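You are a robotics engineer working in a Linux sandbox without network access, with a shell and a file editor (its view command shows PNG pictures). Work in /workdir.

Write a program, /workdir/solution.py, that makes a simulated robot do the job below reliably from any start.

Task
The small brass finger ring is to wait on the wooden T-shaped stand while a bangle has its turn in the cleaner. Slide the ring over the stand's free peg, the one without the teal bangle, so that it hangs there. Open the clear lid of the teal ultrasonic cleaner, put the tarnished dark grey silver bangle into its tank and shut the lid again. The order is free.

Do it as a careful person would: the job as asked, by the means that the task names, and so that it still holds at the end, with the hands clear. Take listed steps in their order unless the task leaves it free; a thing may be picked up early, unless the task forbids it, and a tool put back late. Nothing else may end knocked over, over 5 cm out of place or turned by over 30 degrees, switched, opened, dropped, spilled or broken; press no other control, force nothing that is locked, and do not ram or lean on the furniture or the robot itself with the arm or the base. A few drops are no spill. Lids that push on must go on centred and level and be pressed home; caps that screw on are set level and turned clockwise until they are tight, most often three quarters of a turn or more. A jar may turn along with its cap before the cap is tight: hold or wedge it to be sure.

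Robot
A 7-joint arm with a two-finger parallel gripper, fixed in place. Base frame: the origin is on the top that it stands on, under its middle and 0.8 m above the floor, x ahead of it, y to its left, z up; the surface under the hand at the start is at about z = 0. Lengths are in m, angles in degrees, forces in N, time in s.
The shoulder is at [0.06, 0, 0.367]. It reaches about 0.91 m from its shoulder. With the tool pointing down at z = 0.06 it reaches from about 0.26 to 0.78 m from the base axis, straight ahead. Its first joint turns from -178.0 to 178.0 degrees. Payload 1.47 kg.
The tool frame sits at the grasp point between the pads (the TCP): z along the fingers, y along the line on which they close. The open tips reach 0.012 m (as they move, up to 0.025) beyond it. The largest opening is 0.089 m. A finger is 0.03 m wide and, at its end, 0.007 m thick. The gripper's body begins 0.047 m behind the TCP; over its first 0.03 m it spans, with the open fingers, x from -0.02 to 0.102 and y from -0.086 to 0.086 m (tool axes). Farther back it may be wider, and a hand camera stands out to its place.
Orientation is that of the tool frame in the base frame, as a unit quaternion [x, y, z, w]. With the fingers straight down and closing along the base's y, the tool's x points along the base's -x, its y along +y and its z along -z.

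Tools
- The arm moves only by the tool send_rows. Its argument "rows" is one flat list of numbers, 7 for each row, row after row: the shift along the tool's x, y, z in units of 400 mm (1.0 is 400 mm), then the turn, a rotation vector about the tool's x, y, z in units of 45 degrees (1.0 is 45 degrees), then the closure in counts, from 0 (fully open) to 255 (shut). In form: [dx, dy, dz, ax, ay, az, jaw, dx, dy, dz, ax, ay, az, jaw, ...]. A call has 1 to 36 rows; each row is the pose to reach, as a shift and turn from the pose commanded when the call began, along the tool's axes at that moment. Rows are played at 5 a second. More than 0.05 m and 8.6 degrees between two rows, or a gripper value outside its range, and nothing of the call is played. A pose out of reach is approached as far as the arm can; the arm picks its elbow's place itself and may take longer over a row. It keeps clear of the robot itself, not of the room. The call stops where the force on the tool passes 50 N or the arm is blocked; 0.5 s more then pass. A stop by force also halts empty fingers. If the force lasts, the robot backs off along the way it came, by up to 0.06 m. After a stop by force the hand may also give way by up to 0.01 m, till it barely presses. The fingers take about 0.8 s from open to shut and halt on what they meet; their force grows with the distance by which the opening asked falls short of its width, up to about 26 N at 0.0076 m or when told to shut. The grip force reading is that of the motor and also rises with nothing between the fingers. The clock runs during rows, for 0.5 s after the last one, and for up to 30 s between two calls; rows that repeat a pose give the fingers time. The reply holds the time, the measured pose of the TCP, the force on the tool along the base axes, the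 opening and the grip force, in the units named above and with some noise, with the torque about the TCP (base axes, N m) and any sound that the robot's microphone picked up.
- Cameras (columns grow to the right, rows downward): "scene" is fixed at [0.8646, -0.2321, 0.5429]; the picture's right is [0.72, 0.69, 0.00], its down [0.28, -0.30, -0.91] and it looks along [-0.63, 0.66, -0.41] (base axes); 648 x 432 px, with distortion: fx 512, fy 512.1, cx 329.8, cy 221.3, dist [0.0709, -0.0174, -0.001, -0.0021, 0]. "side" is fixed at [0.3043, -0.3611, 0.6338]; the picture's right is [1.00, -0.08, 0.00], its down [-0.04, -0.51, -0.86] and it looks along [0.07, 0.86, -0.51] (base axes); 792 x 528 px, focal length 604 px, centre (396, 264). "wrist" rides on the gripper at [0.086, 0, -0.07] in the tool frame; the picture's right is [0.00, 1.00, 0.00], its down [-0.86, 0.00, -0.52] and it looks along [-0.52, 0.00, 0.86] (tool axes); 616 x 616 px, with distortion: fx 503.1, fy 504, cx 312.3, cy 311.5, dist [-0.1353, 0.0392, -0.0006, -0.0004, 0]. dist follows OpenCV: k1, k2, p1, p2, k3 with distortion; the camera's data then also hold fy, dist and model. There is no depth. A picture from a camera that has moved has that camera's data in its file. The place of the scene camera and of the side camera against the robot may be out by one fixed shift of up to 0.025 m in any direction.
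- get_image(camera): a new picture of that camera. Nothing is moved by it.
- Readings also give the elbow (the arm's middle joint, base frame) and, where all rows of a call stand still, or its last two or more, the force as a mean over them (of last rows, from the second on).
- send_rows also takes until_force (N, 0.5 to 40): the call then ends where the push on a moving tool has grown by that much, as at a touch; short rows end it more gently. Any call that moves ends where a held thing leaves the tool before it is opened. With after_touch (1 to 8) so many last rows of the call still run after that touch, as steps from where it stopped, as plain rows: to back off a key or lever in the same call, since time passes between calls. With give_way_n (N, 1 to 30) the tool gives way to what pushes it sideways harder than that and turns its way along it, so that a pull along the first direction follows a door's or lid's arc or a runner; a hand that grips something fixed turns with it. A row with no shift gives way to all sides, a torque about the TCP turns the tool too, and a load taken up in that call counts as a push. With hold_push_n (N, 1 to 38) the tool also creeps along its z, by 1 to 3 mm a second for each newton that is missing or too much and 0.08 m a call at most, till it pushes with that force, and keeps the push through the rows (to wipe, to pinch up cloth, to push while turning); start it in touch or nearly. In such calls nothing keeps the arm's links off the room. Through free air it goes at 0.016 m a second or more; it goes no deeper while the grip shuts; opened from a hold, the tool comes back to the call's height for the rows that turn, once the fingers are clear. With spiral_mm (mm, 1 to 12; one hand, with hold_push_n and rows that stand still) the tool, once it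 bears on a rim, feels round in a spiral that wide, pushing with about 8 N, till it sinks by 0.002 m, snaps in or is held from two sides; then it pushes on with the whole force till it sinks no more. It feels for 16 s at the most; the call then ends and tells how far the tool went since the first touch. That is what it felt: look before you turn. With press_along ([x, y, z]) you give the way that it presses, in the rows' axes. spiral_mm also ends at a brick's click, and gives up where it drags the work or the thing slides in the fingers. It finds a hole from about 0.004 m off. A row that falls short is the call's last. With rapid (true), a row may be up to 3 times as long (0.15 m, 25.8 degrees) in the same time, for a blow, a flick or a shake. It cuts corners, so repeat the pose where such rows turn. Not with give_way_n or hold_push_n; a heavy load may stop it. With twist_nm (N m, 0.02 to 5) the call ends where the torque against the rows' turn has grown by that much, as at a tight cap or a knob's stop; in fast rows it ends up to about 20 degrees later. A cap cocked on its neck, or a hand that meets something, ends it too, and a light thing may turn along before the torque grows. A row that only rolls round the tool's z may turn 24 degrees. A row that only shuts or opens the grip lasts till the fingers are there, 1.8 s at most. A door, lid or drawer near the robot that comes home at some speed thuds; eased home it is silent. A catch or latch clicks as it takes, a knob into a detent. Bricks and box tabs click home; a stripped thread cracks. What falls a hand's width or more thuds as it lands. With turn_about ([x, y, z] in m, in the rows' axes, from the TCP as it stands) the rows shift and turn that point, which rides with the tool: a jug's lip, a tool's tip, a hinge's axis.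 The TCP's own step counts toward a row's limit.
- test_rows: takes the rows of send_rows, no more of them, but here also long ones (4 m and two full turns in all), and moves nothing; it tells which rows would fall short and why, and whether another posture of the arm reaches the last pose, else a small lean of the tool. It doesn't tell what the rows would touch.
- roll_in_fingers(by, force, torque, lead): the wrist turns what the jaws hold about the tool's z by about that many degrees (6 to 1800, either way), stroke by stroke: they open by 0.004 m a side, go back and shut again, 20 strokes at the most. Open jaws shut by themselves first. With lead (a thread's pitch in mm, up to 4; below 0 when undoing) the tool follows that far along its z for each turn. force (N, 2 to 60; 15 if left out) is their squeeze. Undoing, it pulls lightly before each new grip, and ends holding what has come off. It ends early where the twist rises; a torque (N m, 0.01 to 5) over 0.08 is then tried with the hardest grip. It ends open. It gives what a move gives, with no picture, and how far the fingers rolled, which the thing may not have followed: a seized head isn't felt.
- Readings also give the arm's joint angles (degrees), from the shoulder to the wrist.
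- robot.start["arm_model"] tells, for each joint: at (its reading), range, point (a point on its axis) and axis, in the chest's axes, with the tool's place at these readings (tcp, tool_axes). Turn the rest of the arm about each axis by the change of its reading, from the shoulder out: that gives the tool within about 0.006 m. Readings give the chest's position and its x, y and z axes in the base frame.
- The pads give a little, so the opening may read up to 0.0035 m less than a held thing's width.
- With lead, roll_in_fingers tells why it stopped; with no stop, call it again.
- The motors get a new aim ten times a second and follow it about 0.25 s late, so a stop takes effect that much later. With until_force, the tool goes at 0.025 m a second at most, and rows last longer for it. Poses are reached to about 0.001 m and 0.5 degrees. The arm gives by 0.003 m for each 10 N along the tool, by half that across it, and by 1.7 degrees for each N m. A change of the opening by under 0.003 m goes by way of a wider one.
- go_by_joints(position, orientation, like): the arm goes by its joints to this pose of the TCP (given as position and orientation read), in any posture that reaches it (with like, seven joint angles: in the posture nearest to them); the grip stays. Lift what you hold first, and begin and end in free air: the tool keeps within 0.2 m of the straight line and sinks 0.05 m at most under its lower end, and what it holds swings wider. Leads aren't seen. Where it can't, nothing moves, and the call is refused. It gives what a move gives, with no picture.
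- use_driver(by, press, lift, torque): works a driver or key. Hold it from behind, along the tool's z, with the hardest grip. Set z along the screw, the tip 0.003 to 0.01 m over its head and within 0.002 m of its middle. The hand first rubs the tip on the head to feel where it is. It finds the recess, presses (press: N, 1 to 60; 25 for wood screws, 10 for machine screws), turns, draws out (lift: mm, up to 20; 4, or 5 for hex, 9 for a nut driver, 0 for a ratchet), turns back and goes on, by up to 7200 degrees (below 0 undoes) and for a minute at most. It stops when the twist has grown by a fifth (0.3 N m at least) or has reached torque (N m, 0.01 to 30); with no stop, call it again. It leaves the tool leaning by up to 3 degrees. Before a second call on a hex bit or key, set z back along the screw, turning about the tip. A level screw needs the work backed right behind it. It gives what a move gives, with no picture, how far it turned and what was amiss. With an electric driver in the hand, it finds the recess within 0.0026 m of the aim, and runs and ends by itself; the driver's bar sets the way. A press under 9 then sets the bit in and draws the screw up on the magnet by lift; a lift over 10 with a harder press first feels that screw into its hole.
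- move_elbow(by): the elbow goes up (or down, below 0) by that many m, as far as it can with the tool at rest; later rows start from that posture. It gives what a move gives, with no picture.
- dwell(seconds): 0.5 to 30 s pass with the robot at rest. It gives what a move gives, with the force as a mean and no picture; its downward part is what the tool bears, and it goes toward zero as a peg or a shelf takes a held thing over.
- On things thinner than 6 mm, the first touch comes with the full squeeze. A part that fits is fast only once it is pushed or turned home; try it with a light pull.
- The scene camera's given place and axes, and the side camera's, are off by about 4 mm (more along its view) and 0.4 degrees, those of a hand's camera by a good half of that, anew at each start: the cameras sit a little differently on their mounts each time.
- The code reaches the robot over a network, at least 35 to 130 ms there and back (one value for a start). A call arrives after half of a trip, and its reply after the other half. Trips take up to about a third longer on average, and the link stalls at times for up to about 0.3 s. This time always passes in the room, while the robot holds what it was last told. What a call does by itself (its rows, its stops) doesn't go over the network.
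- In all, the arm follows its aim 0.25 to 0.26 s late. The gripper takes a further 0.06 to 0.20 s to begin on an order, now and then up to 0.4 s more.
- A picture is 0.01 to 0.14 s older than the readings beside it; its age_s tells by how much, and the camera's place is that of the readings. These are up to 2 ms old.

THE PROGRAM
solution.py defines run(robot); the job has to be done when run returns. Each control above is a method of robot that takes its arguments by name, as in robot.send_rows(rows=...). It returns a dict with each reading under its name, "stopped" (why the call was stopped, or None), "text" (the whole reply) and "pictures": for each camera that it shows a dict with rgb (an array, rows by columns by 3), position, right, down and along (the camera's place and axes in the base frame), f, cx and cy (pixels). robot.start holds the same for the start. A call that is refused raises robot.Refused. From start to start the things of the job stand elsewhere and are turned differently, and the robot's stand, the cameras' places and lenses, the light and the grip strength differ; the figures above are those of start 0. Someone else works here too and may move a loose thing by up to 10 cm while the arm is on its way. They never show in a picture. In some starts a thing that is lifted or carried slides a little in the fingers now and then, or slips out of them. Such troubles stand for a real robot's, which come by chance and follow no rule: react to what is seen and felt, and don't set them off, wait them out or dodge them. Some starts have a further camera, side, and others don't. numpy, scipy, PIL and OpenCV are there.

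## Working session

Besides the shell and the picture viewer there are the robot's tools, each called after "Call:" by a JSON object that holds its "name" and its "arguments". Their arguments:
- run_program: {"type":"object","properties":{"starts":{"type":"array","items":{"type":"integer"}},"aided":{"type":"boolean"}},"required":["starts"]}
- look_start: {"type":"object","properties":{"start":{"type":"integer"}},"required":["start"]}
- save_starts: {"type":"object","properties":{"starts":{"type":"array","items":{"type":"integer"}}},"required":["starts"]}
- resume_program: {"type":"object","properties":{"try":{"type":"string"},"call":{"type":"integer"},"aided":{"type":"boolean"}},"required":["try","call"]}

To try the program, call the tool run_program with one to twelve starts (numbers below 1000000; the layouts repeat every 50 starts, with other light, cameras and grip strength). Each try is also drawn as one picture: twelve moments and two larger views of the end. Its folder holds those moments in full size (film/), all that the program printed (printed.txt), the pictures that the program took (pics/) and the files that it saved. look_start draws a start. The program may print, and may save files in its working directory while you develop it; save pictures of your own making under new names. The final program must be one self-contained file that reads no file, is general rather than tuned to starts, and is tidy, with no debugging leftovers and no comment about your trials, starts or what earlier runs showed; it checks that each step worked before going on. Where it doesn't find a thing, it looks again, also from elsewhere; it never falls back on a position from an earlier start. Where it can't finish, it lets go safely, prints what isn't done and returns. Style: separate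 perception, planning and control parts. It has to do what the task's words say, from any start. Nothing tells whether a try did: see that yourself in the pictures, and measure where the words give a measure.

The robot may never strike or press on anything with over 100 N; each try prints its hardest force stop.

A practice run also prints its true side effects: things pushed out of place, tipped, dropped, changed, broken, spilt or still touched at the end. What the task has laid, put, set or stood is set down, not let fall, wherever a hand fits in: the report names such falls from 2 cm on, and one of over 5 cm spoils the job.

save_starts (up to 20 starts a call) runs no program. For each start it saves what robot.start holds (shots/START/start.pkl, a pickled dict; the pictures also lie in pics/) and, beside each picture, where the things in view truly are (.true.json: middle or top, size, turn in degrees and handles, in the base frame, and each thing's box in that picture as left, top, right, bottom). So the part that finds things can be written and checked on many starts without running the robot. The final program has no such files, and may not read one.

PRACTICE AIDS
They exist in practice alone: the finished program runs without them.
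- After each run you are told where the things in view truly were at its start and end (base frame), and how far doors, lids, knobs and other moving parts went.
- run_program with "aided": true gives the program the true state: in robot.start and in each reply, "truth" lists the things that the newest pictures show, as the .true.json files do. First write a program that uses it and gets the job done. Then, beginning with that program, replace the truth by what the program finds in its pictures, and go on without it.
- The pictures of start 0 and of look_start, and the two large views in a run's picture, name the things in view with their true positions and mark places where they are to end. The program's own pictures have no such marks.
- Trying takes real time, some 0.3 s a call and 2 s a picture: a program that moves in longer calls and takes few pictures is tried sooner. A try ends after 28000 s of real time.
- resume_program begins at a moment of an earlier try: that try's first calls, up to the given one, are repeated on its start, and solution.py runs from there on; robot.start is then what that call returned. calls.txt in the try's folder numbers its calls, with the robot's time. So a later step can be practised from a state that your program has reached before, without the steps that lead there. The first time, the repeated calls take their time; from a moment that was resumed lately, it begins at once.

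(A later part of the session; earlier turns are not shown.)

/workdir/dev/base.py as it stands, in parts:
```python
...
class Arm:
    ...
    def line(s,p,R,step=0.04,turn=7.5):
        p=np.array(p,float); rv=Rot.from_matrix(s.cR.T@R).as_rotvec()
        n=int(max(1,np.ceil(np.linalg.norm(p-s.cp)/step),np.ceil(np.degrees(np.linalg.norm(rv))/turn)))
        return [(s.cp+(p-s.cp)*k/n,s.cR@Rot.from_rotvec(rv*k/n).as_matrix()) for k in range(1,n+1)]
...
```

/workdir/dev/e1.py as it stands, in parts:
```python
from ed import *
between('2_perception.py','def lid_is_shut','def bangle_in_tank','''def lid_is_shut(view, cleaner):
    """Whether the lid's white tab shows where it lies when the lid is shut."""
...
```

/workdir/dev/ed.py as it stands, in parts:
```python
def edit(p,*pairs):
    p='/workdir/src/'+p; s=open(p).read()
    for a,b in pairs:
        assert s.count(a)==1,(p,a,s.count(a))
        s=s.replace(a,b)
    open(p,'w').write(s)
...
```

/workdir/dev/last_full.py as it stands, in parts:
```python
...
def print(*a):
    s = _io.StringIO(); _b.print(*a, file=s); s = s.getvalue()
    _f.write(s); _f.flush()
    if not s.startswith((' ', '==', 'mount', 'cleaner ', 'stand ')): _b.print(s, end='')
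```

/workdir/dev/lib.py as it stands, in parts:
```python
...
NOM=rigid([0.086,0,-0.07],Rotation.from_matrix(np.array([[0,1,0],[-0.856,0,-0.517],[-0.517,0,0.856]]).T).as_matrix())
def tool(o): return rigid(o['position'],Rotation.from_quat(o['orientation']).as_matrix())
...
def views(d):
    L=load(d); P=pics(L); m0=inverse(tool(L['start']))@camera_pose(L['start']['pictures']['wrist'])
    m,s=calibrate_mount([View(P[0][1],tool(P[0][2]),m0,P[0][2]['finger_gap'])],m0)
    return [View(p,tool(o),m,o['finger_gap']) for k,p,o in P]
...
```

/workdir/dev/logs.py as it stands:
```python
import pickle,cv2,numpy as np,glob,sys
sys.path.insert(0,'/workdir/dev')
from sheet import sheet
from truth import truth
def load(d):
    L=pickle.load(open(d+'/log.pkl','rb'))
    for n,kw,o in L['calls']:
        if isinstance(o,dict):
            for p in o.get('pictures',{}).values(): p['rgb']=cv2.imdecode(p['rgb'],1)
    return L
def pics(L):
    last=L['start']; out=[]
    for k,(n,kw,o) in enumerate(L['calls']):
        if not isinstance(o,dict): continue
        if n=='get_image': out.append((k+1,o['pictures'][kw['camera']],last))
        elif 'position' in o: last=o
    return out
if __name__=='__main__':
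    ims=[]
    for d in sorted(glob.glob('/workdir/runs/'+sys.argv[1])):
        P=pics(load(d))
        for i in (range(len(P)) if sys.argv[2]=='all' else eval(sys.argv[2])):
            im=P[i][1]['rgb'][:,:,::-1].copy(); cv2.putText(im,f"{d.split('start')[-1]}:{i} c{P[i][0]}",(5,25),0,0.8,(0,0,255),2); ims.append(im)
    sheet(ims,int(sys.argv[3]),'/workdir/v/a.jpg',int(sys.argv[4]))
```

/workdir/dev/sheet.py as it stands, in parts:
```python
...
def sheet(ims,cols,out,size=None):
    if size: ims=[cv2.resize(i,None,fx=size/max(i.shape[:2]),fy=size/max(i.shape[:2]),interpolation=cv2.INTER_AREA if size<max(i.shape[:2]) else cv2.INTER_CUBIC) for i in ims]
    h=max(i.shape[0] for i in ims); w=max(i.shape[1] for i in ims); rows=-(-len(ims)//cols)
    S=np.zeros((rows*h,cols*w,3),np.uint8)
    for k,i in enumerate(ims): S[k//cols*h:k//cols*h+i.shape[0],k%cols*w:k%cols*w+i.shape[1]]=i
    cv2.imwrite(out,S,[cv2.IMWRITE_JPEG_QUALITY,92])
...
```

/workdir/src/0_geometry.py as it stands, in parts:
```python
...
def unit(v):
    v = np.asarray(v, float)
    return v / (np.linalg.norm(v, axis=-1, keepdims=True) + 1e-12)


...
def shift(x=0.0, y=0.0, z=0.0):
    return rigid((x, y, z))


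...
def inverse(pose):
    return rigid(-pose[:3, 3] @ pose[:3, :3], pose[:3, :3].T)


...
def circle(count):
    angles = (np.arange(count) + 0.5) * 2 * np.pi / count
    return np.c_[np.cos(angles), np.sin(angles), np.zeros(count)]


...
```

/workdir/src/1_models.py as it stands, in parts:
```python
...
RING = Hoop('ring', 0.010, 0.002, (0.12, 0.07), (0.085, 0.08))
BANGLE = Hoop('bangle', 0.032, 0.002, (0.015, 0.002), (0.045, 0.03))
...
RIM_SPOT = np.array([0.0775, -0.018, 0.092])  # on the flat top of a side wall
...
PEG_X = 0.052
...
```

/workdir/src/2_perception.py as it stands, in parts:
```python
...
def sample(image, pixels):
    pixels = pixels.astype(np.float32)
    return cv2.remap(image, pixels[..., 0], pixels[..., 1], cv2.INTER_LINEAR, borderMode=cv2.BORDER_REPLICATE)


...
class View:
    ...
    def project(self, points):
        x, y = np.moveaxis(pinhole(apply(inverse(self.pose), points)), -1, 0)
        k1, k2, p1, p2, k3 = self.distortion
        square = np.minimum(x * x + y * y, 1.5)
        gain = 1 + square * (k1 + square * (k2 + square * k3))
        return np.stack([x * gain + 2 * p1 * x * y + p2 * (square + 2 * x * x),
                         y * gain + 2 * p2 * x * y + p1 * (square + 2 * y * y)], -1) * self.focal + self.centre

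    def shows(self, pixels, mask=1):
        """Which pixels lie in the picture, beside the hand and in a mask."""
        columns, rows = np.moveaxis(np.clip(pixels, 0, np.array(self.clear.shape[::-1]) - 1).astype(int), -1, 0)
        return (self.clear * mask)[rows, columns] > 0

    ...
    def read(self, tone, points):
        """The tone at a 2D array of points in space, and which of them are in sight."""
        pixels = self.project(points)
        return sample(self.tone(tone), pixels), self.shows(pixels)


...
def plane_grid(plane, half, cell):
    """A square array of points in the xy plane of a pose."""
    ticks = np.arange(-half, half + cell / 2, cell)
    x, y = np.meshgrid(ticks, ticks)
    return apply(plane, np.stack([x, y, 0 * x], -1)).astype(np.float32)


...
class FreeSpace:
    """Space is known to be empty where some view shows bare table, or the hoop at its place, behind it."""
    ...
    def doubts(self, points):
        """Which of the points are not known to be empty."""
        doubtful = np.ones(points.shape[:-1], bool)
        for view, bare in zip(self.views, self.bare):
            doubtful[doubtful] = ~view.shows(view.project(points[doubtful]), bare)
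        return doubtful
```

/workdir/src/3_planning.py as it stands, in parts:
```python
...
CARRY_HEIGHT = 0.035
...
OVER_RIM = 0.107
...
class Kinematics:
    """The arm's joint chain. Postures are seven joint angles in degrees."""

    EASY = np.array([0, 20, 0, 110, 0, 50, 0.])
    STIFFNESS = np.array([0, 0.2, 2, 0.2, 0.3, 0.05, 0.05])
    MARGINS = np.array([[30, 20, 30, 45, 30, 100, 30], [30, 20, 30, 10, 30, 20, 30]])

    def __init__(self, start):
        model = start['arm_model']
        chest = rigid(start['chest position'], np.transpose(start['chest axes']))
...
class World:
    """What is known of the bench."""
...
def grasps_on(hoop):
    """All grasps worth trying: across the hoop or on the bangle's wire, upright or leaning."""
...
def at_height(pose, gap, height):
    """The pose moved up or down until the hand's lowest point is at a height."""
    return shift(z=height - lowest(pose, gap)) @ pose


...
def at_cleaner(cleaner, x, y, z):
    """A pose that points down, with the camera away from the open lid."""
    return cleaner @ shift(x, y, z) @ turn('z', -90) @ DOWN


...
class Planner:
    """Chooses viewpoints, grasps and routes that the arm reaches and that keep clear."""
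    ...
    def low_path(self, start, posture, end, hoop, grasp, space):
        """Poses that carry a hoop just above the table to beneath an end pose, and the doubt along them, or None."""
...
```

```bash
cd /workdir && cat -n src/5_task.py; cat dev/build.sh dev/hook.py dev/ed.py
```

```text
     1	
     2	
     3	# ---------------------------------------------------------------------------------- task
     4	
     5	class Job:
     6	    """The steps of the job. A step raises Trouble where it cannot go on."""
     7	
     8	    def __init__(self, robot):
     9	        self.robot, self.arm, self.world = robot, Arm(robot), World()
    10	        self.kinematics = Kinematics(robot.start)
    11	        self.mount = inverse(self.arm.pose) @ camera_pose(robot.start['pictures']['wrist'])
    12	        self.planner = Planner(self.kinematics, self.world, self.mount)
    13	        self.held = None
    14	        self.failed_grasps = []
    15	        self.views = collections.deque(maxlen=20)
    16	
    17	    # Getting about and looking
    18	
    19	    def look(self):
    20	        picture = self.arm.picture()
    21	        self.views.append(View(picture, self.arm.pose, self.mount, self.arm.gap))
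    22	        return self.views[-1]
    23	
    24	    def get_clear(self):
    25	        """Leaves any tight place and rises above everything low on the bench."""
    26	        arm = self.arm
    27	        arm.back_out()
    28	        if lowest(arm.aim, arm.span) < TRAVEL_HEIGHT - 0.02:
    29	            arm.move(at_height(arm.aim, arm.span, TRAVEL_HEIGHT), step=0.03)
    30	
    31	    def travel(self, options):
    32	        """Goes to the first of the (pose, posture) options that has a clear route."""
    33	        self.get_clear()
    34	        for pose, posture in options:
    35	            route = self.planner.route(self.arm.posture, posture, self.arm.span)
    36	            if route is None:
    37	                continue
    38	            print('    travel', fmt(pose), posture.round(), 'legs', len(route))  # DEV
    39	            try:
    40	                for via in route[:-1]:
    41	                    self.arm.swing(self.kinematics.chain(via)[2], via)
    42	                return self.arm.swing(pose, posture)
    43	            except self.robot.Refused:
    44	                continue
    45	        raise Trouble('there is no clear way to where the hand has to go')
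    46	
    47	    def go_to(self, *choices):
    48	        self.travel(self.planner.ranked(choices, self.arm.posture, self.arm.span))
    49	
    50	    def go_above(self, pose, gap):
    51	        postures = self.planner.descent(pose, gap) or []
    52	        self.travel([(drawn_back(pose, gap, TRAVEL_HEIGHT), posture) for posture in postures[1:]])
    53	
    54	    def free_hand(self):
    55	        """Gets clear and, unless they hold something, opens the fingers out of the camera's way."""
    56	        self.get_clear()
    57	        if self.held is None and self.arm.opening < WIDE_OPEN:
    58	            self.arm.grip(WIDE_OPEN)
    59	
    60	    def look_at(self, target, distance, direction=(0, 0, 1), unlike=None):
    61	        self.free_hand()
    62	        self.go_to(*self.planner.viewpoints(target, distance, direction, unlike))
    63	        return self.look()
    64	
    65	    def survey(self):
    66	        """Yields one high view of the bench after another."""
    67	        for pose in self.planner.survey_poses(self.arm.pose):
    68	            self.free_hand()
    69	            if self.guarded(self.go_to, (pose, 0)) is not False:
    70	                yield self.look()
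    71	
    72	    def calibrate(self):
    73	        for _ in self.survey():
    74	            mount, support = calibrate_mount([self.views.pop()], self.mount)
    75	            print('mount', fmt(inverse(self.mount) @ mount), support)  # DEV
    76	            if support > 0.55:
    77	                self.mount = self.planner.mount = mount
    78	                return
    79	        raise Trouble('the fingers do not show in the hand camera')
    80	
    81	    def find_fixtures(self):
    82	        """Looks over the bench until cleaner and stand are found, noting hoops on the way."""
    83	        views = []
    84	        for view in self.survey():
    85	            views.append(view)
    86	            for hoop, sightings in self.world.sightings.items():
    87	                sightings += hoops_on_table(view, hoop, view.pose[:2, 3], 0.45)
    88	            if len(views) > 1:
    89	                cleaner, stand = find_cleaner(views), find_stand(views)
    90	                if cleaner is not None and stand is not None:
    91	                    self.world.cleaner, self.world.stand = cleaner, stand
    92	                    return
    93	        raise Trouble('the cleaner or the stand is not in sight')
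    94	
    95	    def look_at_cleaner(self, slant=0.3):
    96	        """A near view of the cleaner, by which its pose is brought up to date."""
    97	        for _ in range(2):
    98	            cleaner = self.world.cleaner
    99	            view = self.look_at(apply(cleaner, [0, -0.1 * slant, 0.1]), 0.24, cleaner[:3, :3] @ [0, -slant, 1])
   100	            fit = refit_cleaner([view], cleaner)
   101	            print('  cleaner', fmt(fit.pose), 'support %.2f' % fit.support, fit.count)  # DEV
   102	            if fit.support > 0.55:
   103	                self.world.cleaner = fit.pose
   104	                return view
   105	            self.find_fixtures()
   106	        raise Trouble('the cleaner does not show clearly')
   107	
   108	    def look_at_stand(self):
   109	        """A view of both pegs from the front, by which the stand's pose is brought up to date."""
   110	        for _ in range(2):
   111	            self.free_hand()
   112	            self.go_to((at_stand(self.world.stand, 0, -0.13, 0.26, roll=-90), 0))
   113	            view = self.look()
   114	            fit = refit_stand([view], self.world.stand)
   115	            print('  stand', fmt(fit.pose), 'support %.2f' % fit.support, fit.count)  # DEV
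   116	            if fit.support > 0.55:
   117	                self.world.stand = fit.pose
   118	                return view
   119	            self.find_fixtures()
   120	        raise Trouble('the stand does not show clearly')
   121	
   122	    # Taking and setting down
   123	
   124	    def leads(self, hoop):
   125	        """Where to look for a hoop: where it was seen, where high views show it, and round about."""
   126	        sightings = self.world.sightings[hoop][:3]
   127	        yield from sightings
   128	        for view in self.survey():
   129	            yield from hoops_on_table(view, hoop, view.pose[:2, 3], 0.45)
   130	        for last in sightings[:1]:
   131	            yield from (shift(*0.15 * spoke) @ last for spoke in circle(6))
   132	
   133	    def inspect(self, hoop, lead):
   134	        """Two near views of a spot from different sides, and the hoop's place if they show it."""
   135	        above = self.look_at(lead[:3, 3], 0.3)
   136	        spot = next(iter(hoops_on_table(above, hoop, lead[:2, 3], 0.2)), lead)[:3, 3]
   137	        aside = self.look_at(spot, 0.3, self.world.cleaner[:3, :3] @ [0, -0.5, 1], unlike=above)
   138	        return [above, aside], place_of([above, aside], hoop, spot)
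   139	
   140	    def locate(self, hoop):
   141	        """The hoop's place, confirmed from close by, and the free space round it."""
   142	        for lead in self.leads(hoop):
   143	            views, place = self.guarded(self.inspect, hoop, lead) or (None, None)
   144	            if place is not None:
   145	                self.world.sightings[hoop] = [place]
   146	                return place, FreeSpace(views, hoop, place)
   147	        raise Trouble(f'the {hoop.name} is not in sight')
   148	
   149	    def grasp(self, hoop, place, grasp):
   150	        """Comes down on the hoop, looking again on the way, closes on it and lifts it a little."""
   151	        arm = self.arm
   152	        self.go_above(tool_at(place, grasp), grasp.opening)
   153	        arm.grip(grasp.opening)
   154	        arm.mark()
   155	        for back in (0.05, 0.01):
   156	            if arm.feel(tool_at(place, grasp) @ shift(z=-back), 5):
   157	                raise Trouble(f'the hand met something above the {hoop.name}')
   158	            seen = find_hoops(self.look(), hoop, place, 0.07)
   159	            if not seen or separation(seen[0], place)[0] > 0.01:
   160	                raise Trouble(f'the {hoop.name} is no longer where it was seen')
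   161	            place = seen[0]
   162	        pose = tool_at(place, grasp)
   163	        arm.trim(pose @ shift(z=-0.01))
   164	        growth = fingertip(grasp.width) - fingertip(grasp.opening)
   165	        arm.feel(pose @ shift(z=growth + 0.004), 3, step=0.002)
   166	        depth = (inverse(pose) @ arm.pose)[2, 3]
   167	        print('    touch', (1000 * (inverse(pose) @ arm.pose)[:3, 3]).round(1), 'growth %.4f' % growth)  # DEV
   168	        if depth < growth - 0.002:
   169	            raise Trouble(f'the fingertips landed on something beside the {hoop.name}')
   170	        if growth > 0.0015:
   171	            arm.move(arm.pose @ shift(z=0.0012 - growth))
   172	        arm.grip(max(grasp.width - SQUEEZE, 0))
   173	        print('    gripped', arm.gap, arm.squeeze, (1000 * (inverse(pose) @ arm.pose)[:3, 3]).round(1))  # DEV
   174	        if not self.holds(grasp):
   175	            arm.grip(grasp.opening)
   176	            raise Trouble(f'the fingers missed the {hoop.name}')
   177	        self.held = hoop, grasp._replace(hold=shift(z=-(inverse(pose) @ arm.pose)[2, 3]) @ grasp.hold)
   178	        arm.move(drawn_back(pose, grasp.width, CARRY_HEIGHT), step=0.01)
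   179	        arm.trail.clear()
   180	        self.check_hold()
   181	
   182	    def holds(self, grasp):
   183	        return abs(self.arm.gap - grasp.width) < 0.003 and self.arm.squeeze > 3
   184	
   185	    def check_hold(self):
   186	        """Notes a hoop that has left the fingers as lying under them."""
   187	        if self.held is not None and not self.holds(self.held[1]):
   188	            hoop, self.held = self.held[0], None
   189	            self.world.sightings[hoop] = [shift(*apply(self.arm.pose, [0, 0, 0.04])[:2])]
   190	            raise Trouble(f'the {hoop.name} slipped out of the fingers')
   191	
   192	    def carry_beneath(self, pose):
   193	        """Takes a hoop that is held low to beneath a pose, if a way over bare table is known; tells whether it is."""
   194	        arm, (hoop, grasp) = self.arm, self.held
   195	        low = lowest(arm.aim, grasp.width) < TRAVEL_HEIGHT - 0.03
   196	        space = FreeSpace(self.views, hoop, self.world.sightings[hoop][0])
   197	        path = low and self.planner.low_path(arm.aim, arm.posture, pose, hoop, grasp, space)
   198	        if path:
   199	            arm.move(*path, step=0.04)
   200	        return bool(path)
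   201	
   202	    def bring(self, place):
   203	        """Takes the held hoop to a place, or to beneath it where it can be carried low."""
   204	        grasp = self.held[1]
   205	        pose = place @ inverse(grasp.hold)
   206	        if not self.carry_beneath(pose):
   207	            self.go_to((at_height(pose, grasp.width, TRAVEL_HEIGHT), 0))
   208	
   209	    def lay_down(self):
   210	        """Sets the held hoop down on a bare place that is easy to reach."""
   211	        arm, (hoop, grasp) = self.arm, self.held
   212	        arm.back_out()
   213	        pose = self.planner.handy_spot(hoop, grasp, arm.aim, FreeSpace(self.views))
   214	        if not self.carry_beneath(pose):
   215	            self.go_above(pose, grasp.opening)
   216	        arm.mark()
   217	        arm.feel(shift(z=-0.008) @ pose, 3)
   218	        arm.grip(grasp.opening)
   219	        self.held = None
   220	        self.world.sightings[hoop] = [shift(*(pose @ grasp.hold)[:3, 3])]
   221	
   222	    def pick(self, hoop, goal):
   223	        """Ends with the hoop held level across its middle; an awkward one is first laid elsewhere."""
   224	        for _ in range(3):
   225	            place, space = self.locate(hoop)
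   226	            grasp = self.planner.grasp(hoop, place, goal, space, self.failed_grasps)
   227	            try:
   228	                self.grasp(hoop, place, grasp)
   229	            finally:
   230	                self.failed_grasps += [] if self.held else [(place, grasp)]
   231	            if grasp.square:
   232	                return
   233	            self.lay_down()
   234	        raise Trouble(f'the {hoop.name} cannot be taken level')
   235	
   236	    def measure_hold(self, view):
   237	        self.check_hold()
   238	        hoop, grasp = self.held
   239	        hold = held_pose(view, hoop, grasp.hold)
   240	        if hold is None:
   241	            raise Trouble(f'the {hoop.name} does not show between the fingers')
   242	        return hold
   243	
   244	    # The lid
   245	
   246	    def swing_lid(self, end):
   247	        """Cages the lid's tab between the fingers and leads it to an angle."""
   248	        arm, world = self.arm, self.world
   249	        swing, start = self.planner.lid_swing(), world.lid
   250	        self.free_hand()
   251	        arm.grip(swing.OPENING)
   252	        self.go_to((swing.clear_of(start), 0))
   253	        arm.mark()
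   254	        arm.move(swing.at(start, 0.04))
   255	        arm.trim(swing.at(start, 0.04))
   256	        arm.mark()
   257	        if arm.feel(swing.at(start), 6):
   258	            raise Trouble('the fingers met something beside the tab')
   259	        arm.trim(swing.at(start))
   260	        arm.grip(swing.CAGE)
   261	        try:
   262	            arm.move(*swing.arc(start, end))
   263	            if end > start:
   264	                arm.grip(0)
   265	                if arm.gap < 0.002:
   266	                    raise Trouble('the tab has not come along')
   267	        finally:
   268	            world.lid = swing.angle_of(arm.pose)
   269	            print('    lid at %.1f' % world.lid, arm.posture, (1000 * (arm.pose - arm.aim)[:3, 3]).round(1))  # DEV
   270	            arm.trail = [swing.clear_of(world.lid), swing.at(world.lid, 0.04)]
   271	            arm.grip(swing.OPENING)
   272	
   273	    def open_lid(self):
   274	        self.look_at_cleaner()
   275	        self.swing_lid(LID_OPEN)
   276	
   277	    def shut_lid(self):
   278	        self.swing_lid(0)
   279	
   280	    def lid_is_shut(self):
   281	        shut = lid_is_shut(self.look_at_cleaner(), self.world.cleaner)
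   282	        if shut:
   283	            self.world.lid = 0.0
   284	        return shut
   285	
   286	    def lid_is_open(self):
   287	        return not self.lid_is_shut() and self.world.lid > LID_OPEN - 6
   288	
   289	    # The bangle
   290	
   291	    def load_bangle(self):
   292	        arm, cleaner = self.arm, self.world.cleaner
   293	        floor = TANK_FLOOR + BANGLE.wire
   294	        self.pick(BANGLE, at_cleaner(cleaner, 0, -0.145, 0))
   295	        self.bring(at_cleaner(cleaner, 0, -0.145, OVER_RIM))
   296	        in_hand = shift(*-self.measure_hold(self.look())[:3, 3])
   297	        way = [at_cleaner(cleaner, 0, y, z) @ in_hand for y, z in ((-0.12, OVER_RIM), (0, OVER_RIM), (0, floor + 0.02))]
   298	        arm.move(*way, step=0.025)
   299	        arm.feel(at_cleaner(cleaner, 0, 0, floor - 0.008) @ in_hand, 4)
   300	        depth = (inverse(at_cleaner(cleaner, 0, 0, floor) @ in_hand) @ arm.pose)[2, 3]
   301	        print('    tank touch %.4f' % depth)  # DEV
   302	        self.check_hold()
   303	        if depth < -0.012:
   304	            raise Trouble('the bangle did not reach the floor of the tank')
   305	        arm.grip(0.076)
   306	        self.held = None
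   307	
   308	    def bangle_is_loaded(self):
   309	        return bangle_in_tank(self.look_at_cleaner(slant=0), self.world.cleaner)
   310	
   311	    # The ring
   312	
   313	    def take_ring_deeply(self):
   314	        """Takes the ring and rests it on the tank's rim, for a deeper hold than the table allows."""
   315	        arm, cleaner = self.arm, self.world.cleaner
   316	        side = np.sign(apply(inverse(cleaner), self.world.stand[:3, 3])[0])
   317	        x, y, z = RIM_SPOT + [0, 0, RING.wire]
   318	        rest, before = at_cleaner(cleaner, side * x, y, z), at_cleaner(cleaner, side * (x + 0.08), y - 0.01, OVER_RIM)
   319	        self.pick(RING, before)
   320	        self.bring(before)
   321	        grasp = self.held[1]
   322	        pose = rest @ inverse(grasp.hold)
   323	        arm.move(at_cleaner(cleaner, side * (x + 0.045), y, OVER_RIM) @ inverse(grasp.hold),
   324	                 at_cleaner(cleaner, side * x, y, OVER_RIM) @ inverse(grasp.hold), shift(z=0.004) @ pose, step=0.025)
   325	        arm.feel(shift(z=-0.004) @ pose, 2, step=0.003)
   326	        miss = (inverse(pose) @ arm.pose)[:3, 3]
   327	        print('    rim touch', (1000 * miss).round(1), arm.gap, arm.squeeze)  # DEV
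   328	        self.check_hold()
   329	        if abs(miss[2]) > 0.003:
   330	            raise Trouble('the ring has not come to rest on the rim')
   331	        arm.grip(RING.width + 0.004)
   332	        arm.feel(rest @ shift(z=DEEP_HOLD - fingertip(RING.width)), 4)
   333	        arm.grip(RING.width - SQUEEZE)
   334	        self.held = RING, grasp._replace(hold=inverse(arm.pose) @ rest)
   335	        arm.move(at_height(arm.aim, RING.width, OVER_RIM), step=0.01)
   336	        self.check_hold()
   337	
   338	    def hang_ring(self):
   339	        arm, world = self.arm, self.world
   340	        front = self.look_at_stand()
   341	        peg = free_peg([front], world.stand)
   342	        self.take_ring_deeply()
   343	        before = at_stand(world.stand, peg, -0.085, 0.228) @ inverse(self.held[1].hold)
   344	        if self.planner.is_straight(arm.aim, before, arm.posture, arm.span):
   345	            arm.move(before)
   346	        else:
   347	            self.go_to((before, 0))
   348	        near = self.look()
   349	        fit, hold = refit_stand([front, near], world.stand), self.measure_hold(near)
   350	        print('  stand', fmt(fit.pose), 'tip', (apply(fit.pose, PEG[2] + [peg, 0, 0]) * 1000).round(1), 'support %.2f' % fit.support, fit.count)  # DEV
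   351	        if fit.support < 0.55:
   352	            raise Trouble('the stand is no longer where it was seen')
   353	        world.stand = fit.pose
   354	        for y, z in THREADING:
   355	            pose = at_stand(world.stand, peg, y, z) @ inverse(hold)
   356	            arm.mark()
   357	            arm.move(pose, step=max(0.003, separation(arm.aim, pose)[0] / 4))
   358	            arm.trim(pose, 0.0015)
   359	        view = self.look()
   360	        fit = refit_stand([view], world.stand)
   361	        ring = (inverse(fit.pose) @ view.tool @ self.measure_hold(view))[:3, 3] - [peg, 0, PEG[0, 2]]
   362	        print('  ring on peg', (ring * 1000).round(1), 'support %.2f' % fit.support, fit.count)  # DEV
   363	        if fit.support < 0.4 or np.hypot(ring[0], ring[2]) > RING.radius - RING.wire or ring[1] < PEG[1, 1]:
   364	            raise Trouble('the ring has not gone over the peg')
   365	        arm.grip(RING.width + 0.008)
   366	        self.held = None
   367	
   368	    def ring_hangs(self):
   369	        view = self.look_at_stand()
   370	        return ring_on_peg(view, self.world.stand, free_peg([view], self.world.stand))
   371	
   372	    # The whole job
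   373	
   374	    def guarded(self, step, *arguments):
   375	        """Gives a step's result, or False after reporting its trouble."""
   376	        try:
   377	            return step(*arguments)
   378	        except (Trouble, self.robot.Refused) as trouble:
   379	            print(f'{step.__name__}: {trouble}')
   380	            return False
   381	
   382	    def empty_hand(self):
   383	        """Lays down whatever a failed step has left in the fingers; tells whether they are empty."""
   384	        for _ in range(3):
   385	            self.guarded(self.check_hold)
   386	            if self.held is not None:
   387	                self.guarded(self.lay_down)
   388	        return self.held is None
   389	
   390	    def achieve(self, action, check, tries):
   391	        """Repeats an action, each time from an empty hand, until its check confirms the result."""
   392	        print('==', action.__name__)  # DEV
   393	        for _ in range(tries):
   394	            if self.held is not None:
   395	                break
   396	            self.guarded(action)
   397	            if self.empty_hand() and self.guarded(check):
   398	                return True
   399	        return False
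   400	
   401	    def get_bearings(self):
   402	        self.calibrate()
   403	        self.find_fixtures()
   404	
   405	    def knows_bench(self):
   406	        return self.world.cleaner is not None
   407	
   408	    def perform(self):
   409	        """Does the job and gives what is left undone."""
   410	        ready = self.achieve(self.get_bearings, self.knows_bench, 2)
   411	        opened = ready and self.achieve(self.open_lid, self.lid_is_open, 3)
   412	        hung = opened and self.achieve(self.hang_ring, self.ring_hangs, 8)
   413	        loaded = opened and self.achieve(self.load_bangle, self.bangle_is_loaded, 8)
   414	        shut = self.world.lid == 0 or self.achieve(self.shut_lid, self.lid_is_shut, 3)
   415	        self.guarded(self.free_hand)
   416	        results = {'putting the bangle into the tank': loaded, 'shutting the lid': shut, 'hanging the ring': hung}
   417	        return [part for part, done in results.items() if not done]
   418	
   419	
   420	def run(robot):
   421	    undone = Job(robot).perform()
   422	    print('Not done: ' + ', '.join(undone) if undone else 'The job is done.')
#!/bin/bash
# dev build: sources + logging wrapper
cd /workdir
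cat src/[0-5]_*.py > solution.py
cat >> solution.py <<'P'


def fmt(P): return f"{np.round(P[:3,3]*1000,1)} {np.round(Rotation.from_matrix(P[:3,:3]).as_euler('xyz',degrees=True),1)}"
np.set_printoptions(suppress=True, linewidth=200)
P
[ -n "$1" ] && cat "$1" >> solution.py
cat dev/hook.py >> solution.py
python -m py_compile solution.py


# ---- development wrapper: logs every call and reply
import pickle as _pickle, traceback as _tb
class _Proxy:
    def __init__(s, robot):
        s._r = robot; s.start = robot.start; s.Refused = robot.Refused; s.calls = []
    def __getattr__(s, name):
        def call(**kw):
            try: out = getattr(s._r, name)(**kw)
            except s._r.Refused as e:
                s.calls.append((name, kw, ('refused', str(e)))); print('   [refused]', name, str(e)[:200]); raise
            keep = dict(out)
            keep['pictures'] = {c: dict(p, rgb=cv2.imencode('.png', p['rgb'])[1]) for c, p in out.get('pictures', {}).items()}
            s.calls.append((name, kw, keep))
            if out.get('stopped') and 'as much as was asked' not in out['stopped']: print('   [stop]', len(s.calls), name, out['stopped'][:150])
            return out
        return call
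_run = run
def run(robot):
    p = _Proxy(robot)
    try: _run(p)
    except Exception: print(_tb.format_exc()[-700:])
    _pickle.dump(dict(start=robot.start, calls=p.calls), open('log.pkl', 'wb'))
import builtins as _b, io as _io, time as _time
_f = open('dev.txt', 'w')
def print(*a):
    s = _io.StringIO(); _b.print(*a, file=s); s = s.getvalue()
    _f.write(s); _f.flush()
    if not s.startswith((' ', '==', 'mount', 'cleaner ', 'stand ')): _b.print(s, end='')
def edit(p,*pairs):
    p='/workdir/src/'+p; s=open(p).read()
    for a,b in pairs:
        assert s.count(a)==1,(p,a,s.count(a))
        s=s.replace(a,b)
    open(p,'w').write(s)
def between(p,a,b,new):
    p='/workdir/src/'+p; s=open(p).read(); i=s.index(a); j=s.index(b,i) if b else len(s)
    open(p,'w').write(s[:i]+new+s[j:])
```

```bash
cd /workdir && cat dev/t25.py; cat dev/lib.py; ls runs | tr '\n' ' '
```

```text
from lib import *
import re
def cases(pat):
    for d in sorted(glob.glob('/workdir/runs/'+pat)):
        L=load(d); P=pics(L); V=views(d)
        C=[(k+1,n,o) for k,(n,kw,o) in enumerate(L['calls']) if isinstance(o,dict) and n!='get_image']
        txt=open(d+'/dev.txt').read(); m=re.search(r'  cleaner \[\s*([-\d.]+)\s+([-\d.]+)',txt); c=shift(float(m[1])/1000,float(m[2])/1000)
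        for i,(k,n,o) in enumerate(C):
            if i and o['grip_force']>3 and C[i-1][2]['grip_force']<3 and o['position'][2]<0.05:
                vs=[v for (kk,_,_),v in zip(P,V) if kk<k][1:][-20:]
                yield d[-11:]+':%d'%k,L,c,vs,(RING if o['finger_gap']<0.03 else BANGLE),o
if __name__=='__main__':
    ims=[]
    for n,L,c,vs,hoop,o in cases('022_start*'):
        place=shift(*o['position'][:2],0.002); sp=FreeSpace(vs,hoop,place)
        grid=plane_grid(c@shift(-0.03,-0.16),0.32,0.002)[::-1]
        mos=np.zeros(grid.shape); best=np.full(grid.shape[:2],-1.)
        for v in vs:
            px=v.project(grid); ok=v.shows(px); q=unit(v.pose[:3,3]-grid)[...,2]*ok
            mos[q>best]=sample(v.rgb,px)[q>best][:,::-1]*ok[q>best][:,None]; best=np.maximum(best,q)
        for z,col in ((0.036,(255,0,0)),(0.07,(0,0,255))):
            g=grid+[0,0,z]; free=np.zeros(g.shape[:2],bool)
            for v,b in zip(sp.views,sp.bare): free|=v.shows(v.project(g),b)
            mos[~free]=0.6*mos[~free]+0.4*np.array(col)
        im=mos.astype(np.uint8).copy(); p=(place[:2,3]-grid[0,0,:2])/0.002; cv2.circle(im,(int(p[0]),int(-p[1])),8,(0,255,0),1)
        cv2.putText(im,n,(5,15),0,0.5,(0,255,255),1); ims.append(im)
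    sheet(ims[:20],5,'/workdir/v/a.jpg',380)
import sys,glob,time; sys.path.insert(0,'/workdir/dev')
from logs import *
for _f in sorted(glob.glob('/workdir/src/[0-4]_*.py')): exec(compile(open(_f).read(),_f,'exec'))
np.set_printoptions(precision=4,suppress=True,linewidth=170)
NOM=rigid([0.086,0,-0.07],Rotation.from_matrix(np.array([[0,1,0],[-0.856,0,-0.517],[-0.517,0,0.856]]).T).as_matrix())
def tool(o): return rigid(o['position'],Rotation.from_quat(o['orientation']).as_matrix())
def draw(v,shapes,pose,im=None,scale=1,col=(255,0,255)):
    if im is None: im=cv2.resize(v.rgb[:,:,::-1],None,fx=scale,fy=scale,interpolation=cv2.INTER_CUBIC)
    for s in shapes:
        p,_=s.outline(inverse(pose)@v.pose)
        for u in (v.project(apply(pose,p))+.5)*scale-.5:
            if abs(u).max()<1e4: cv2.circle(im,tuple(np.round(u*16).astype(int)),10,col,-1,cv2.LINE_AA,4)
    return im
def fmt(P): return f"{np.round(P[:3,3]*1000,1)} {np.round(Rotation.from_matrix(P[:3,:3]).as_euler('xyz',degrees=True),2)}"
def views(d):
    L=load(d); P=pics(L); m0=inverse(tool(L['start']))@camera_pose(L['start']['pictures']['wrist'])
    m,s=calibrate_mount([View(P[0][1],tool(P[0][2]),m0,P[0][2]['finger_gap'])],m0)
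    return [View(p,tool(o),m,o['finger_gap']) for k,p,o in P]
def crop(v,shapes,pose,half,size=600,edges=None,tone=None):
    u=v.project(pose[:3,3]); sc=size/(2*half); M=np.array([[sc,0,size/2-sc*u[0]],[0,sc,size/2-sc*u[1]]])
    im=cv2.warpAffine(v.rgb[:,:,::-1],M,(size,size),flags=cv2.INTER_CUBIC)
    for s in shapes:
        p,_=s.outline(inverse(pose)@v.pose)
        for q in v.project(apply(pose,p))@M[:,:2].T+M[:,2]: cv2.circle(im,tuple(np.round(q*16).astype(int)),20,(255,0,255),-1,cv2.LINE_AA,4)
        if edges:
            for q in find_edges(v,s,pose,edges,0.015,tone)[1]@M[:,:2].T+M[:,2]: cv2.circle(im,tuple(np.round(q*16).astype(int)),20,(0,255,0),-1,cv2.LINE_AA,4)
    return im
003_start0 004_start0 005_start0 006_start0 007_start2 007_start21 007_start30 007_start6 008_start0 009_start0 010_start0 011_start0 012_start0 013_start1 013_start2 013_start3 013_start4 013_start5 013_start6 013_start7 013_start8 014_start2 015_start2 016_start2 016_start4 016_start5 016_start7 017_start11 017_start12 017_start17 017_start20 017_start21 017_start23 017_start6 017_start9 018_start23 019_start1 019_start10 019_start13 019_start14 019_start15 019_start16 019_start17 019_start18 019_start19 019_start20 019_start22 019_start24 020_start23 021_start23 022_start1 022_start10 022_start15 022_start18 022_start2 022_start4 
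```

```bash
cd /workdir && cat > dev/t27.py <<'E'
from lib import *
import re
def cases(pat):
    for d in sorted(glob.glob('/workdir/runs/'+pat)):
        L=load(d); P=pics(L); V=views(d)
        C=[(k+1,n,o) for k,(n,kw,o) in enumerate(L['calls']) if isinstance(o,dict) and n!='get_image']
        txt=open(d+'/dev.txt').read(); m=re.search(r'  cleaner \[\s*([-\d.]+)\s+([-\d.]+)',txt); c=shift(float(m[1])/1000,float(m[2])/1000)
        for i,(k,n,o) in enumerate(C):
            if i and o['grip_force']>3 and C[i-1][2]['grip_force']<3 and o['position'][2]<0.05:
                vs=[v for (kk,_,_),v in zip(P,V) if kk<k][1:]
                vs=vs[:2]+vs[2:][-20:]
                yield d[-11:]+':%d'%k,L,c,vs,(RING if o['finger_gap']<0.03 else BANGLE),o,C[i+1][2]
ims=[]
for n,L,c,vs,hoop,o,o2 in cases(sys.argv[1]):
    place=shift(*o['position'][:2],0.002); sp=FreeSpace(vs,hoop,place)
    w=World(); w.cleaner=c; w.stand=c@shift(-0.17,0.08); w.lid=98; w.free_peg=PEG_X
    kin=Kinematics(L['start']); pl=Planner(kin,w,NOM)
    g=next(x for x in grasps_on(hoop))
    goal=(at_cleaner(c,-RIM_SPOT[0]-0.08,-0.05,OVER_RIM) if hoop is RING else at_cleaner(c,0,-0.145,OVER_RIM))@inverse(g.hold)
    start=at_height(tool(o),g.width,CARRY_HEIGHT)
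    t=time.time(); print(n,hoop.name); r=pl.low_path(start,np.array(o2['joint angles']),goal,hoop,g,sp); print('   ->',r and r[1],'%.1fs'%(time.time()-t))
    grid=plane_grid(c@shift(-0.03,-0.16),0.32,0.002)[::-1]
    mos=np.zeros(grid.shape); best=np.full(grid.shape[:2],-1.)
    for v in vs:
        px=v.project(grid); ok=v.shows(px); q=unit(v.pose[:3,3]-grid)[...,2]*ok
        mos[q>best]=sample(v.rgb,px)[q>best][:,::-1]*ok[q>best][:,None]; best=np.maximum(best,q)
    free=~sp.doubts(grid+[0,0,0.036]); mos[~free]=0.6*mos[~free]+0.4*np.array((255,0,0))
    im=mos.astype(np.uint8).copy()
    px=lambda P:(int((P[0,3]-grid[0,0,0])/0.002),int(-(P[1,3]-grid[0,0,1])/0.002))
    cv2.circle(im,px(place),8,(0,255,0),1)
    if r:
        for a,b in zip([start]+r[0],r[0]): cv2.line(im,px(a),px(b),(0,0,255),1)
    cv2.putText(im,n+' %s'%(r and r[1]),(5,15),0,0.5,(0,255,255),1); ims.append(im)
sheet(ims[:20],5,'/workdir/v/a.jpg',380)
E
cd dev && python t27.py "022_start*"
```

```text
/022_start1:63 ring
      low (0.15, 0.85) 7 room 0.018 doubt 19
   -> 19 0.6s
/022_start1:112 bangle
      low (0.15, 0.85) 4 room 0.012 doubt 1
   -> 1 0.6s
022_start10:74 ring
      low (0.15, 0.85) 10 room 0.014 doubt 119
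   -> 119 1.1s
022_start10:176 ring
      low (0.15, 0.85) 3 room -0.014 doubt 43
      low (0, 0.5) 3 room -0.020 doubt 27
      low (0.5, 1) 3 room 0.003 doubt 52
   -> 52 1.6s
022_start15:71 ring
      low (0.15, 0.85) 9 room 0.014 doubt 33
   -> 33 1.0s
022_start15:155 bangle
      low (0.15, 0.85) 3 room 0.012 doubt 0
   -> 0 0.5s
022_start15:185 bangle
      low (0.15, 0.85) 4 room 0.012 doubt 0
   -> 0 0.7s
022_start18:64 ring
      low (0.15, 0.85) 5 room 0.018 doubt 0
   -> 0 0.5s
022_start18:128 ring
      low (0.15, 0.85) 1 room 0.018 doubt 0
   -> 0 0.4s
022_start18:191 ring
      low (0.15, 0.85) 1 room 0.018 doubt 2
   -> 2 0.5s
022_start18:243 bangle
      low (0.15, 0.85) 5 room 0.012 doubt 66
   -> 66 0.7s
022_start18:270 bangle
      low (0.15, 0.85) 3 room 0.012 doubt 1
   -> 1 0.5s
/022_start2:63 ring
      low (0.15, 0.85) 10 room 0.018 doubt 96
   -> 96 0.9s
/022_start2:123 ring
      low (0.15, 0.85) 8 room 0.018 doubt 9
   -> 9 1.1s
/022_start2:158 ring
      low (0.15, 0.85) 1 room 0.016 doubt 0
   -> 0 0.7s
/022_start2:194 ring
      low (0.15, 0.85) 1 room 0.018 doubt 0
   -> 0 0.6s
/022_start2:245 bangle
      low (0.15, 0.85) 5 room 0.012 doubt 37
   -> 37 0.7s
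/022_start4:64 ring
      low (0.15, 0.85) 9 room 0.018 doubt 90
   -> 90 0.7s
/022_start4:117 bangle
      low (0.15, 0.85) 8 room 0.012 doubt 54
   -> 54 0.8s
```

View /workdir/v/a.jpg

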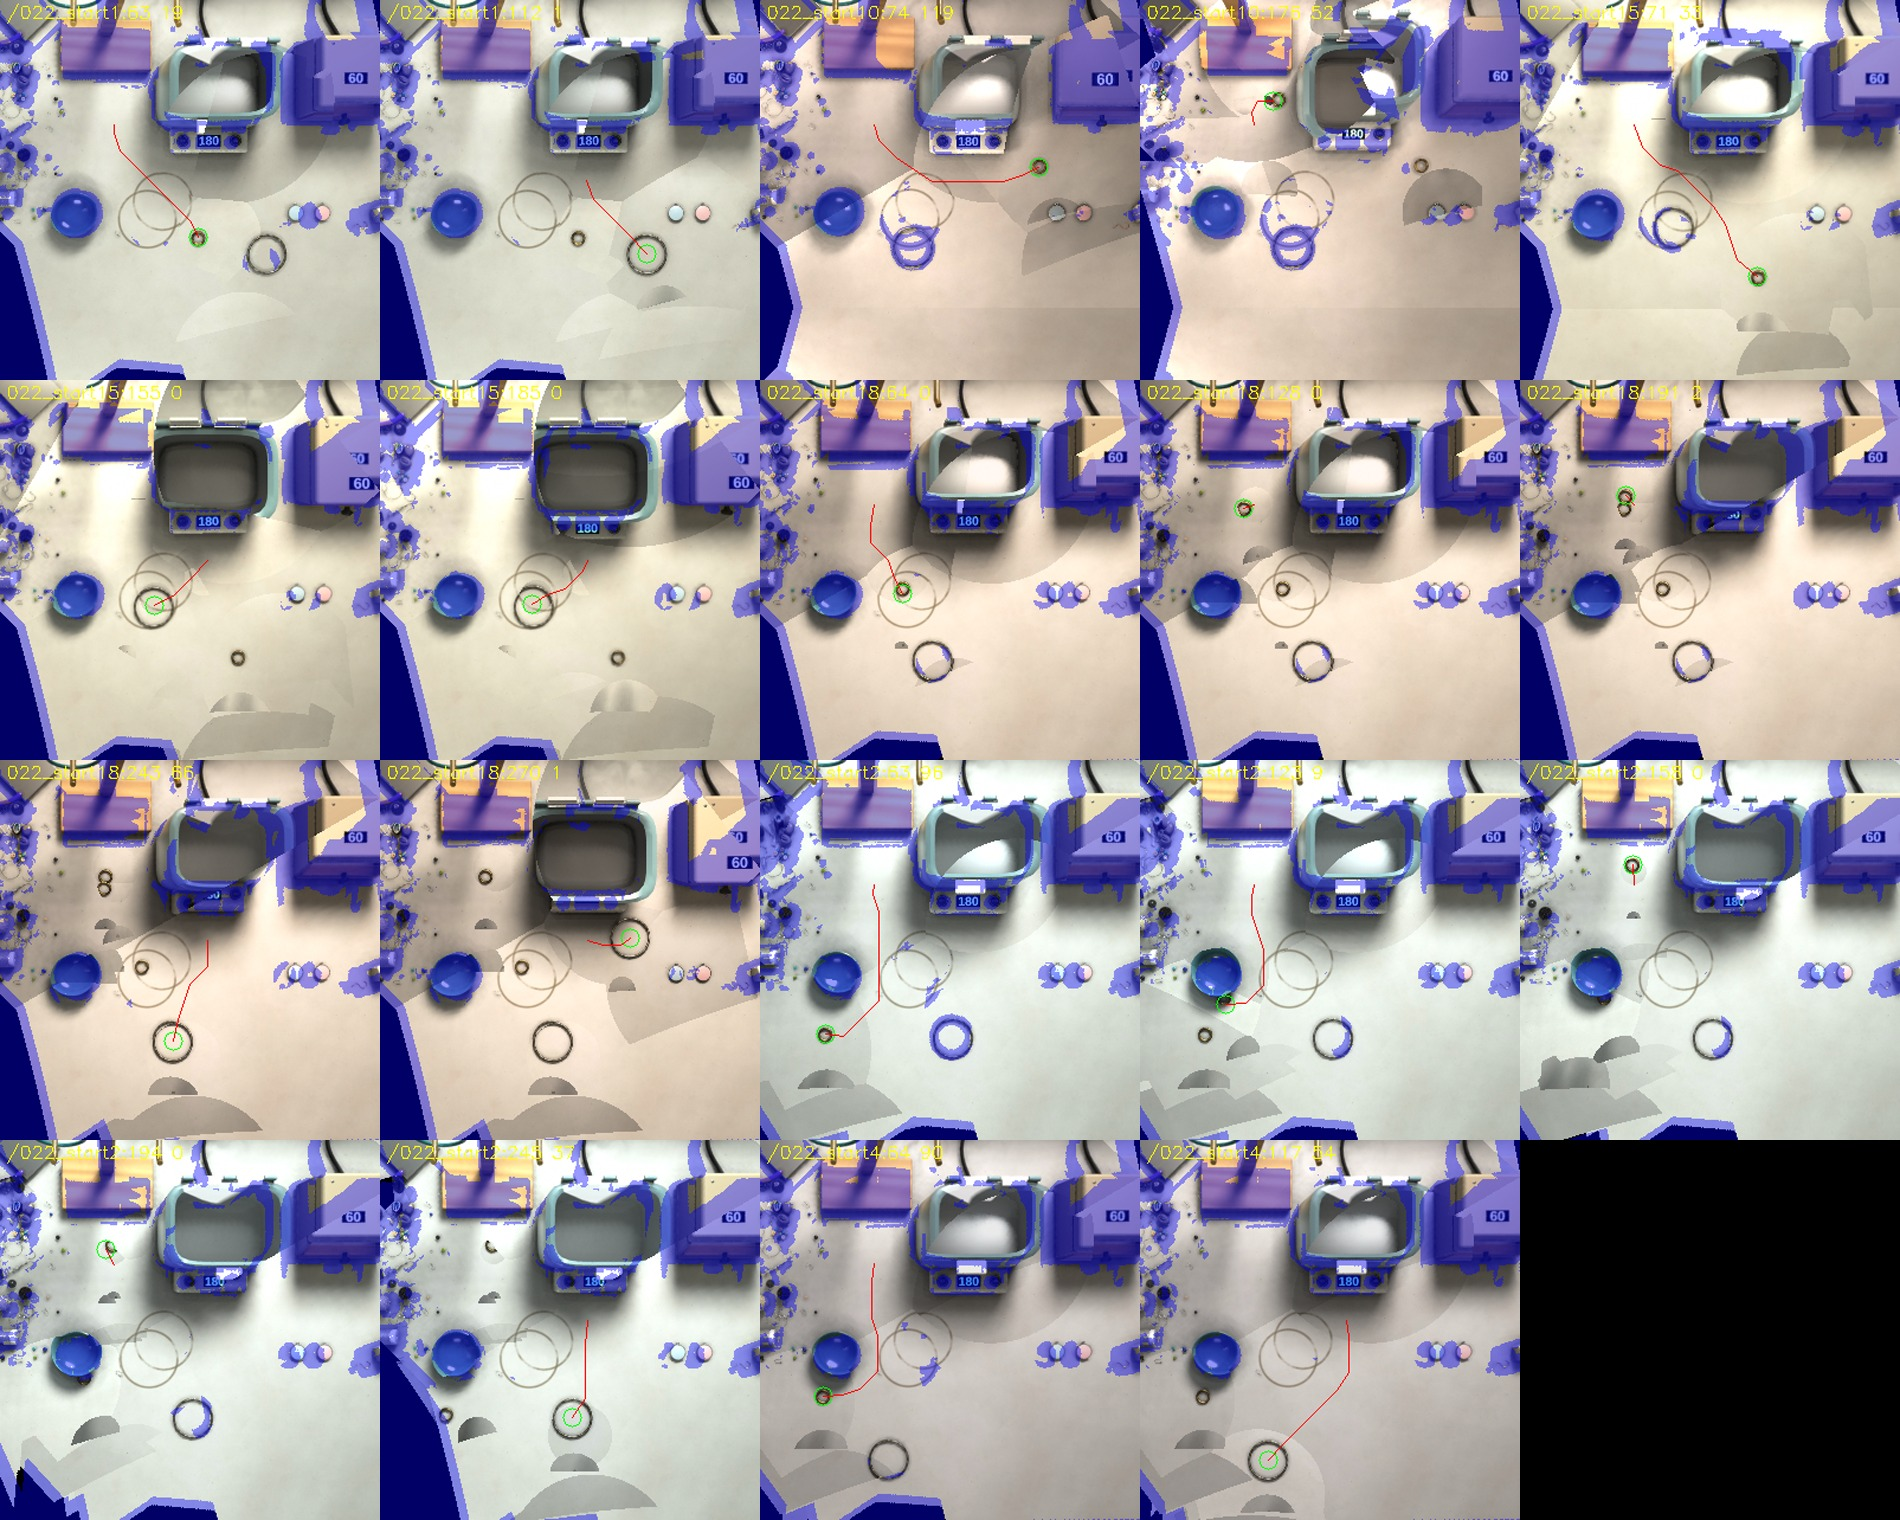

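```bash
cd /workdir && cat > /tmp/e.py <<'E'
import sys; sys.path.insert(0,'/workdir/dev')
from ed import *
edit('2_perception.py',('''        """Which of the points are not known to be empty."""
        doubtful = np.ones(points.shape[:-1], bool)
        for view, bare in zip(self.views, self.bare):
            doubtful[doubtful] = ~view.shows(view.project(points[doubtful]), bare)
''','''        """Which of the points may be taken by something that stands on the table."""
        doubtful = np.ones(points.shape[:-1], bool)
        for share, (view, bare) in itertools.product((1, 0.6, 0.3), zip(self.views, self.bare)):
            doubtful[doubtful] = ~view.shows(view.project(points[doubtful] * [1, 1, share]), bare)
'''))
E
python /tmp/e.py; cd dev && python t27.py "022_start*" | grep -v low | paste - -; python t27.py "019_start*" | grep -v low | paste - -
```

```text
/022_start1:63 ring	   -> 0 0.9s
/022_start1:112 bangle	   -> 0 0.8s
022_start10:74 ring	   -> 0 1.9s
022_start10:176 ring	   -> 3 1.5s
022_start15:71 ring	   -> 0 1.5s
022_start15:155 bangle	   -> 0 0.8s
022_start15:185 bangle	   -> 0 1.3s
022_start18:64 ring	   -> 0 0.6s
022_start18:128 ring	   -> 0 0.9s
022_start18:191 ring	   -> 0 0.8s
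022_start18:243 bangle	   -> 0 0.9s
022_start18:270 bangle	   -> 0 1.6s
/022_start2:63 ring	   -> 0 1.1s
/022_start2:123 ring	   -> 0 1.3s
/022_start2:158 ring	   -> 0 1.3s
/022_start2:194 ring	   -> 0 0.8s
/022_start2:245 bangle	   -> None 1.9s
/022_start4:64 ring	   -> 0 1.6s
/022_start4:117 bangle	   -> 0 1.4s
/019_start1:51 bangle	   -> 0 0.7s
/019_start1:153 ring	   -> None 2.0s
/019_start1:186 ring	   -> None 2.2s
/019_start1:221 ring	   -> 0 1.8s
019_start10:63 bangle	   -> 0 0.7s
019_start10:90 bangle	   -> 0 0.9s
019_start10:161 ring	   -> None 2.3s
019_start10:221 ring	   -> 0 0.8s
019_start10:260 ring	   -> None 1.3s
019_start10:290 ring	   -> 0 0.7s
019_start13:52 bangle	   -> 0 0.6s
019_start13:121 ring	   -> None 1.9s
019_start14:52 bangle	   -> 0 1.3s
019_start14:118 ring	   -> None 2.2s
019_start15:89 bangle	   -> 0 0.7s
019_start15:117 bangle	   -> 0 0.8s
019_start15:195 ring	   -> None 2.1s
019_start15:256 ring	   -> None 2.3s
019_start16:54 bangle	   -> 0 0.7s
019_start16:121 ring	   -> None 1.8s
019_start17:54 bangle	   -> 47 0.8s
019_start17:119 ring	   -> None 2.1s
019_start18:54 bangle	   -> 0 0.6s
019_start18:83 bangle	   -> 0 0.5s
019_start18:152 ring	   -> None 1.4s
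019_start18:183 ring	   -> None 1.7s
019_start19:56 bangle	   -> 0 0.6s
019_start19:130 ring	   -> 0 1.0s
019_start20:60 bangle	   -> 0 0.7s
019_start20:131 ring	   -> None 1.8s
019_start20:166 ring	   -> None 1.1s
019_start22:60 bangle	   -> 0 0.7s
019_start22:167 bangle	   -> 0 0.8s
019_start22:237 ring	   -> 2 1.1s
019_start24:57 bangle	   -> 2 0.9s
019_start24:128 ring	   -> None 2.1s
```

```bash
cd /workdir/dev && python t27.py "022_start2" | tail -5; python t27.py "019_start1[034]"
```

```text
/022_start2:245 bangle
      low (0.15, 0.85) 5 room 0.012 doubt 0
      low (0, 0.5) 5 room 0.012 doubt 0
      low (0.5, 1) 5 room 0.012 doubt 0
   -> None 1.5s
019_start10:63 bangle
      low (0.15, 0.85) 4 room 0.012 doubt 0
   -> 0 0.6s
019_start10:90 bangle
      low (0.15, 0.85) 4 room 0.012 doubt 0
   -> 0 0.7s
019_start10:161 ring
      low (0.15, 0.85) 10 room 0.014 doubt 0
      low (0, 0.5) 10 room 0.014 doubt 0
      low (0.5, 1) 10 room 0.015 doubt 0
   -> None 2.0s
019_start10:221 ring
      low (0.15, 0.85) 2 room 0.016 doubt 0
   -> 0 0.7s
019_start10:260 ring
      low (0.15, 0.85) 1 room 0.018 doubt 0
      low (0, 0.5) 1 room 0.018 doubt 0
      low (0.5, 1) 1 room 0.018 doubt 0
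   -> None 0.9s
019_start10:290 ring
      low (0.15, 0.85) 1 room 0.018 doubt 0
   -> 0 0.6s
019_start13:52 bangle
      low (0.15, 0.85) 2 room 0.012 doubt 0
   -> 0 0.5s
019_start13:121 ring
      low (0.15, 0.85) 8 room 0.014 doubt 0
      low (0, 0.5) 8 room 0.014 doubt 0
      low (0.5, 1) 8 room 0.016 doubt 0
   -> None 1.6s
019_start14:52 bangle
      low (0.15, 0.85) 8 room 0.012 doubt 0
   -> 0 0.8s
019_start14:118 ring
      low (0.15, 0.85) 10 room 0.017 doubt 0
      low (0, 0.5) 10 room 0.017 doubt 0
      low (0.5, 1) 10 room 0.017 doubt 0
   -> None 1.9s
```

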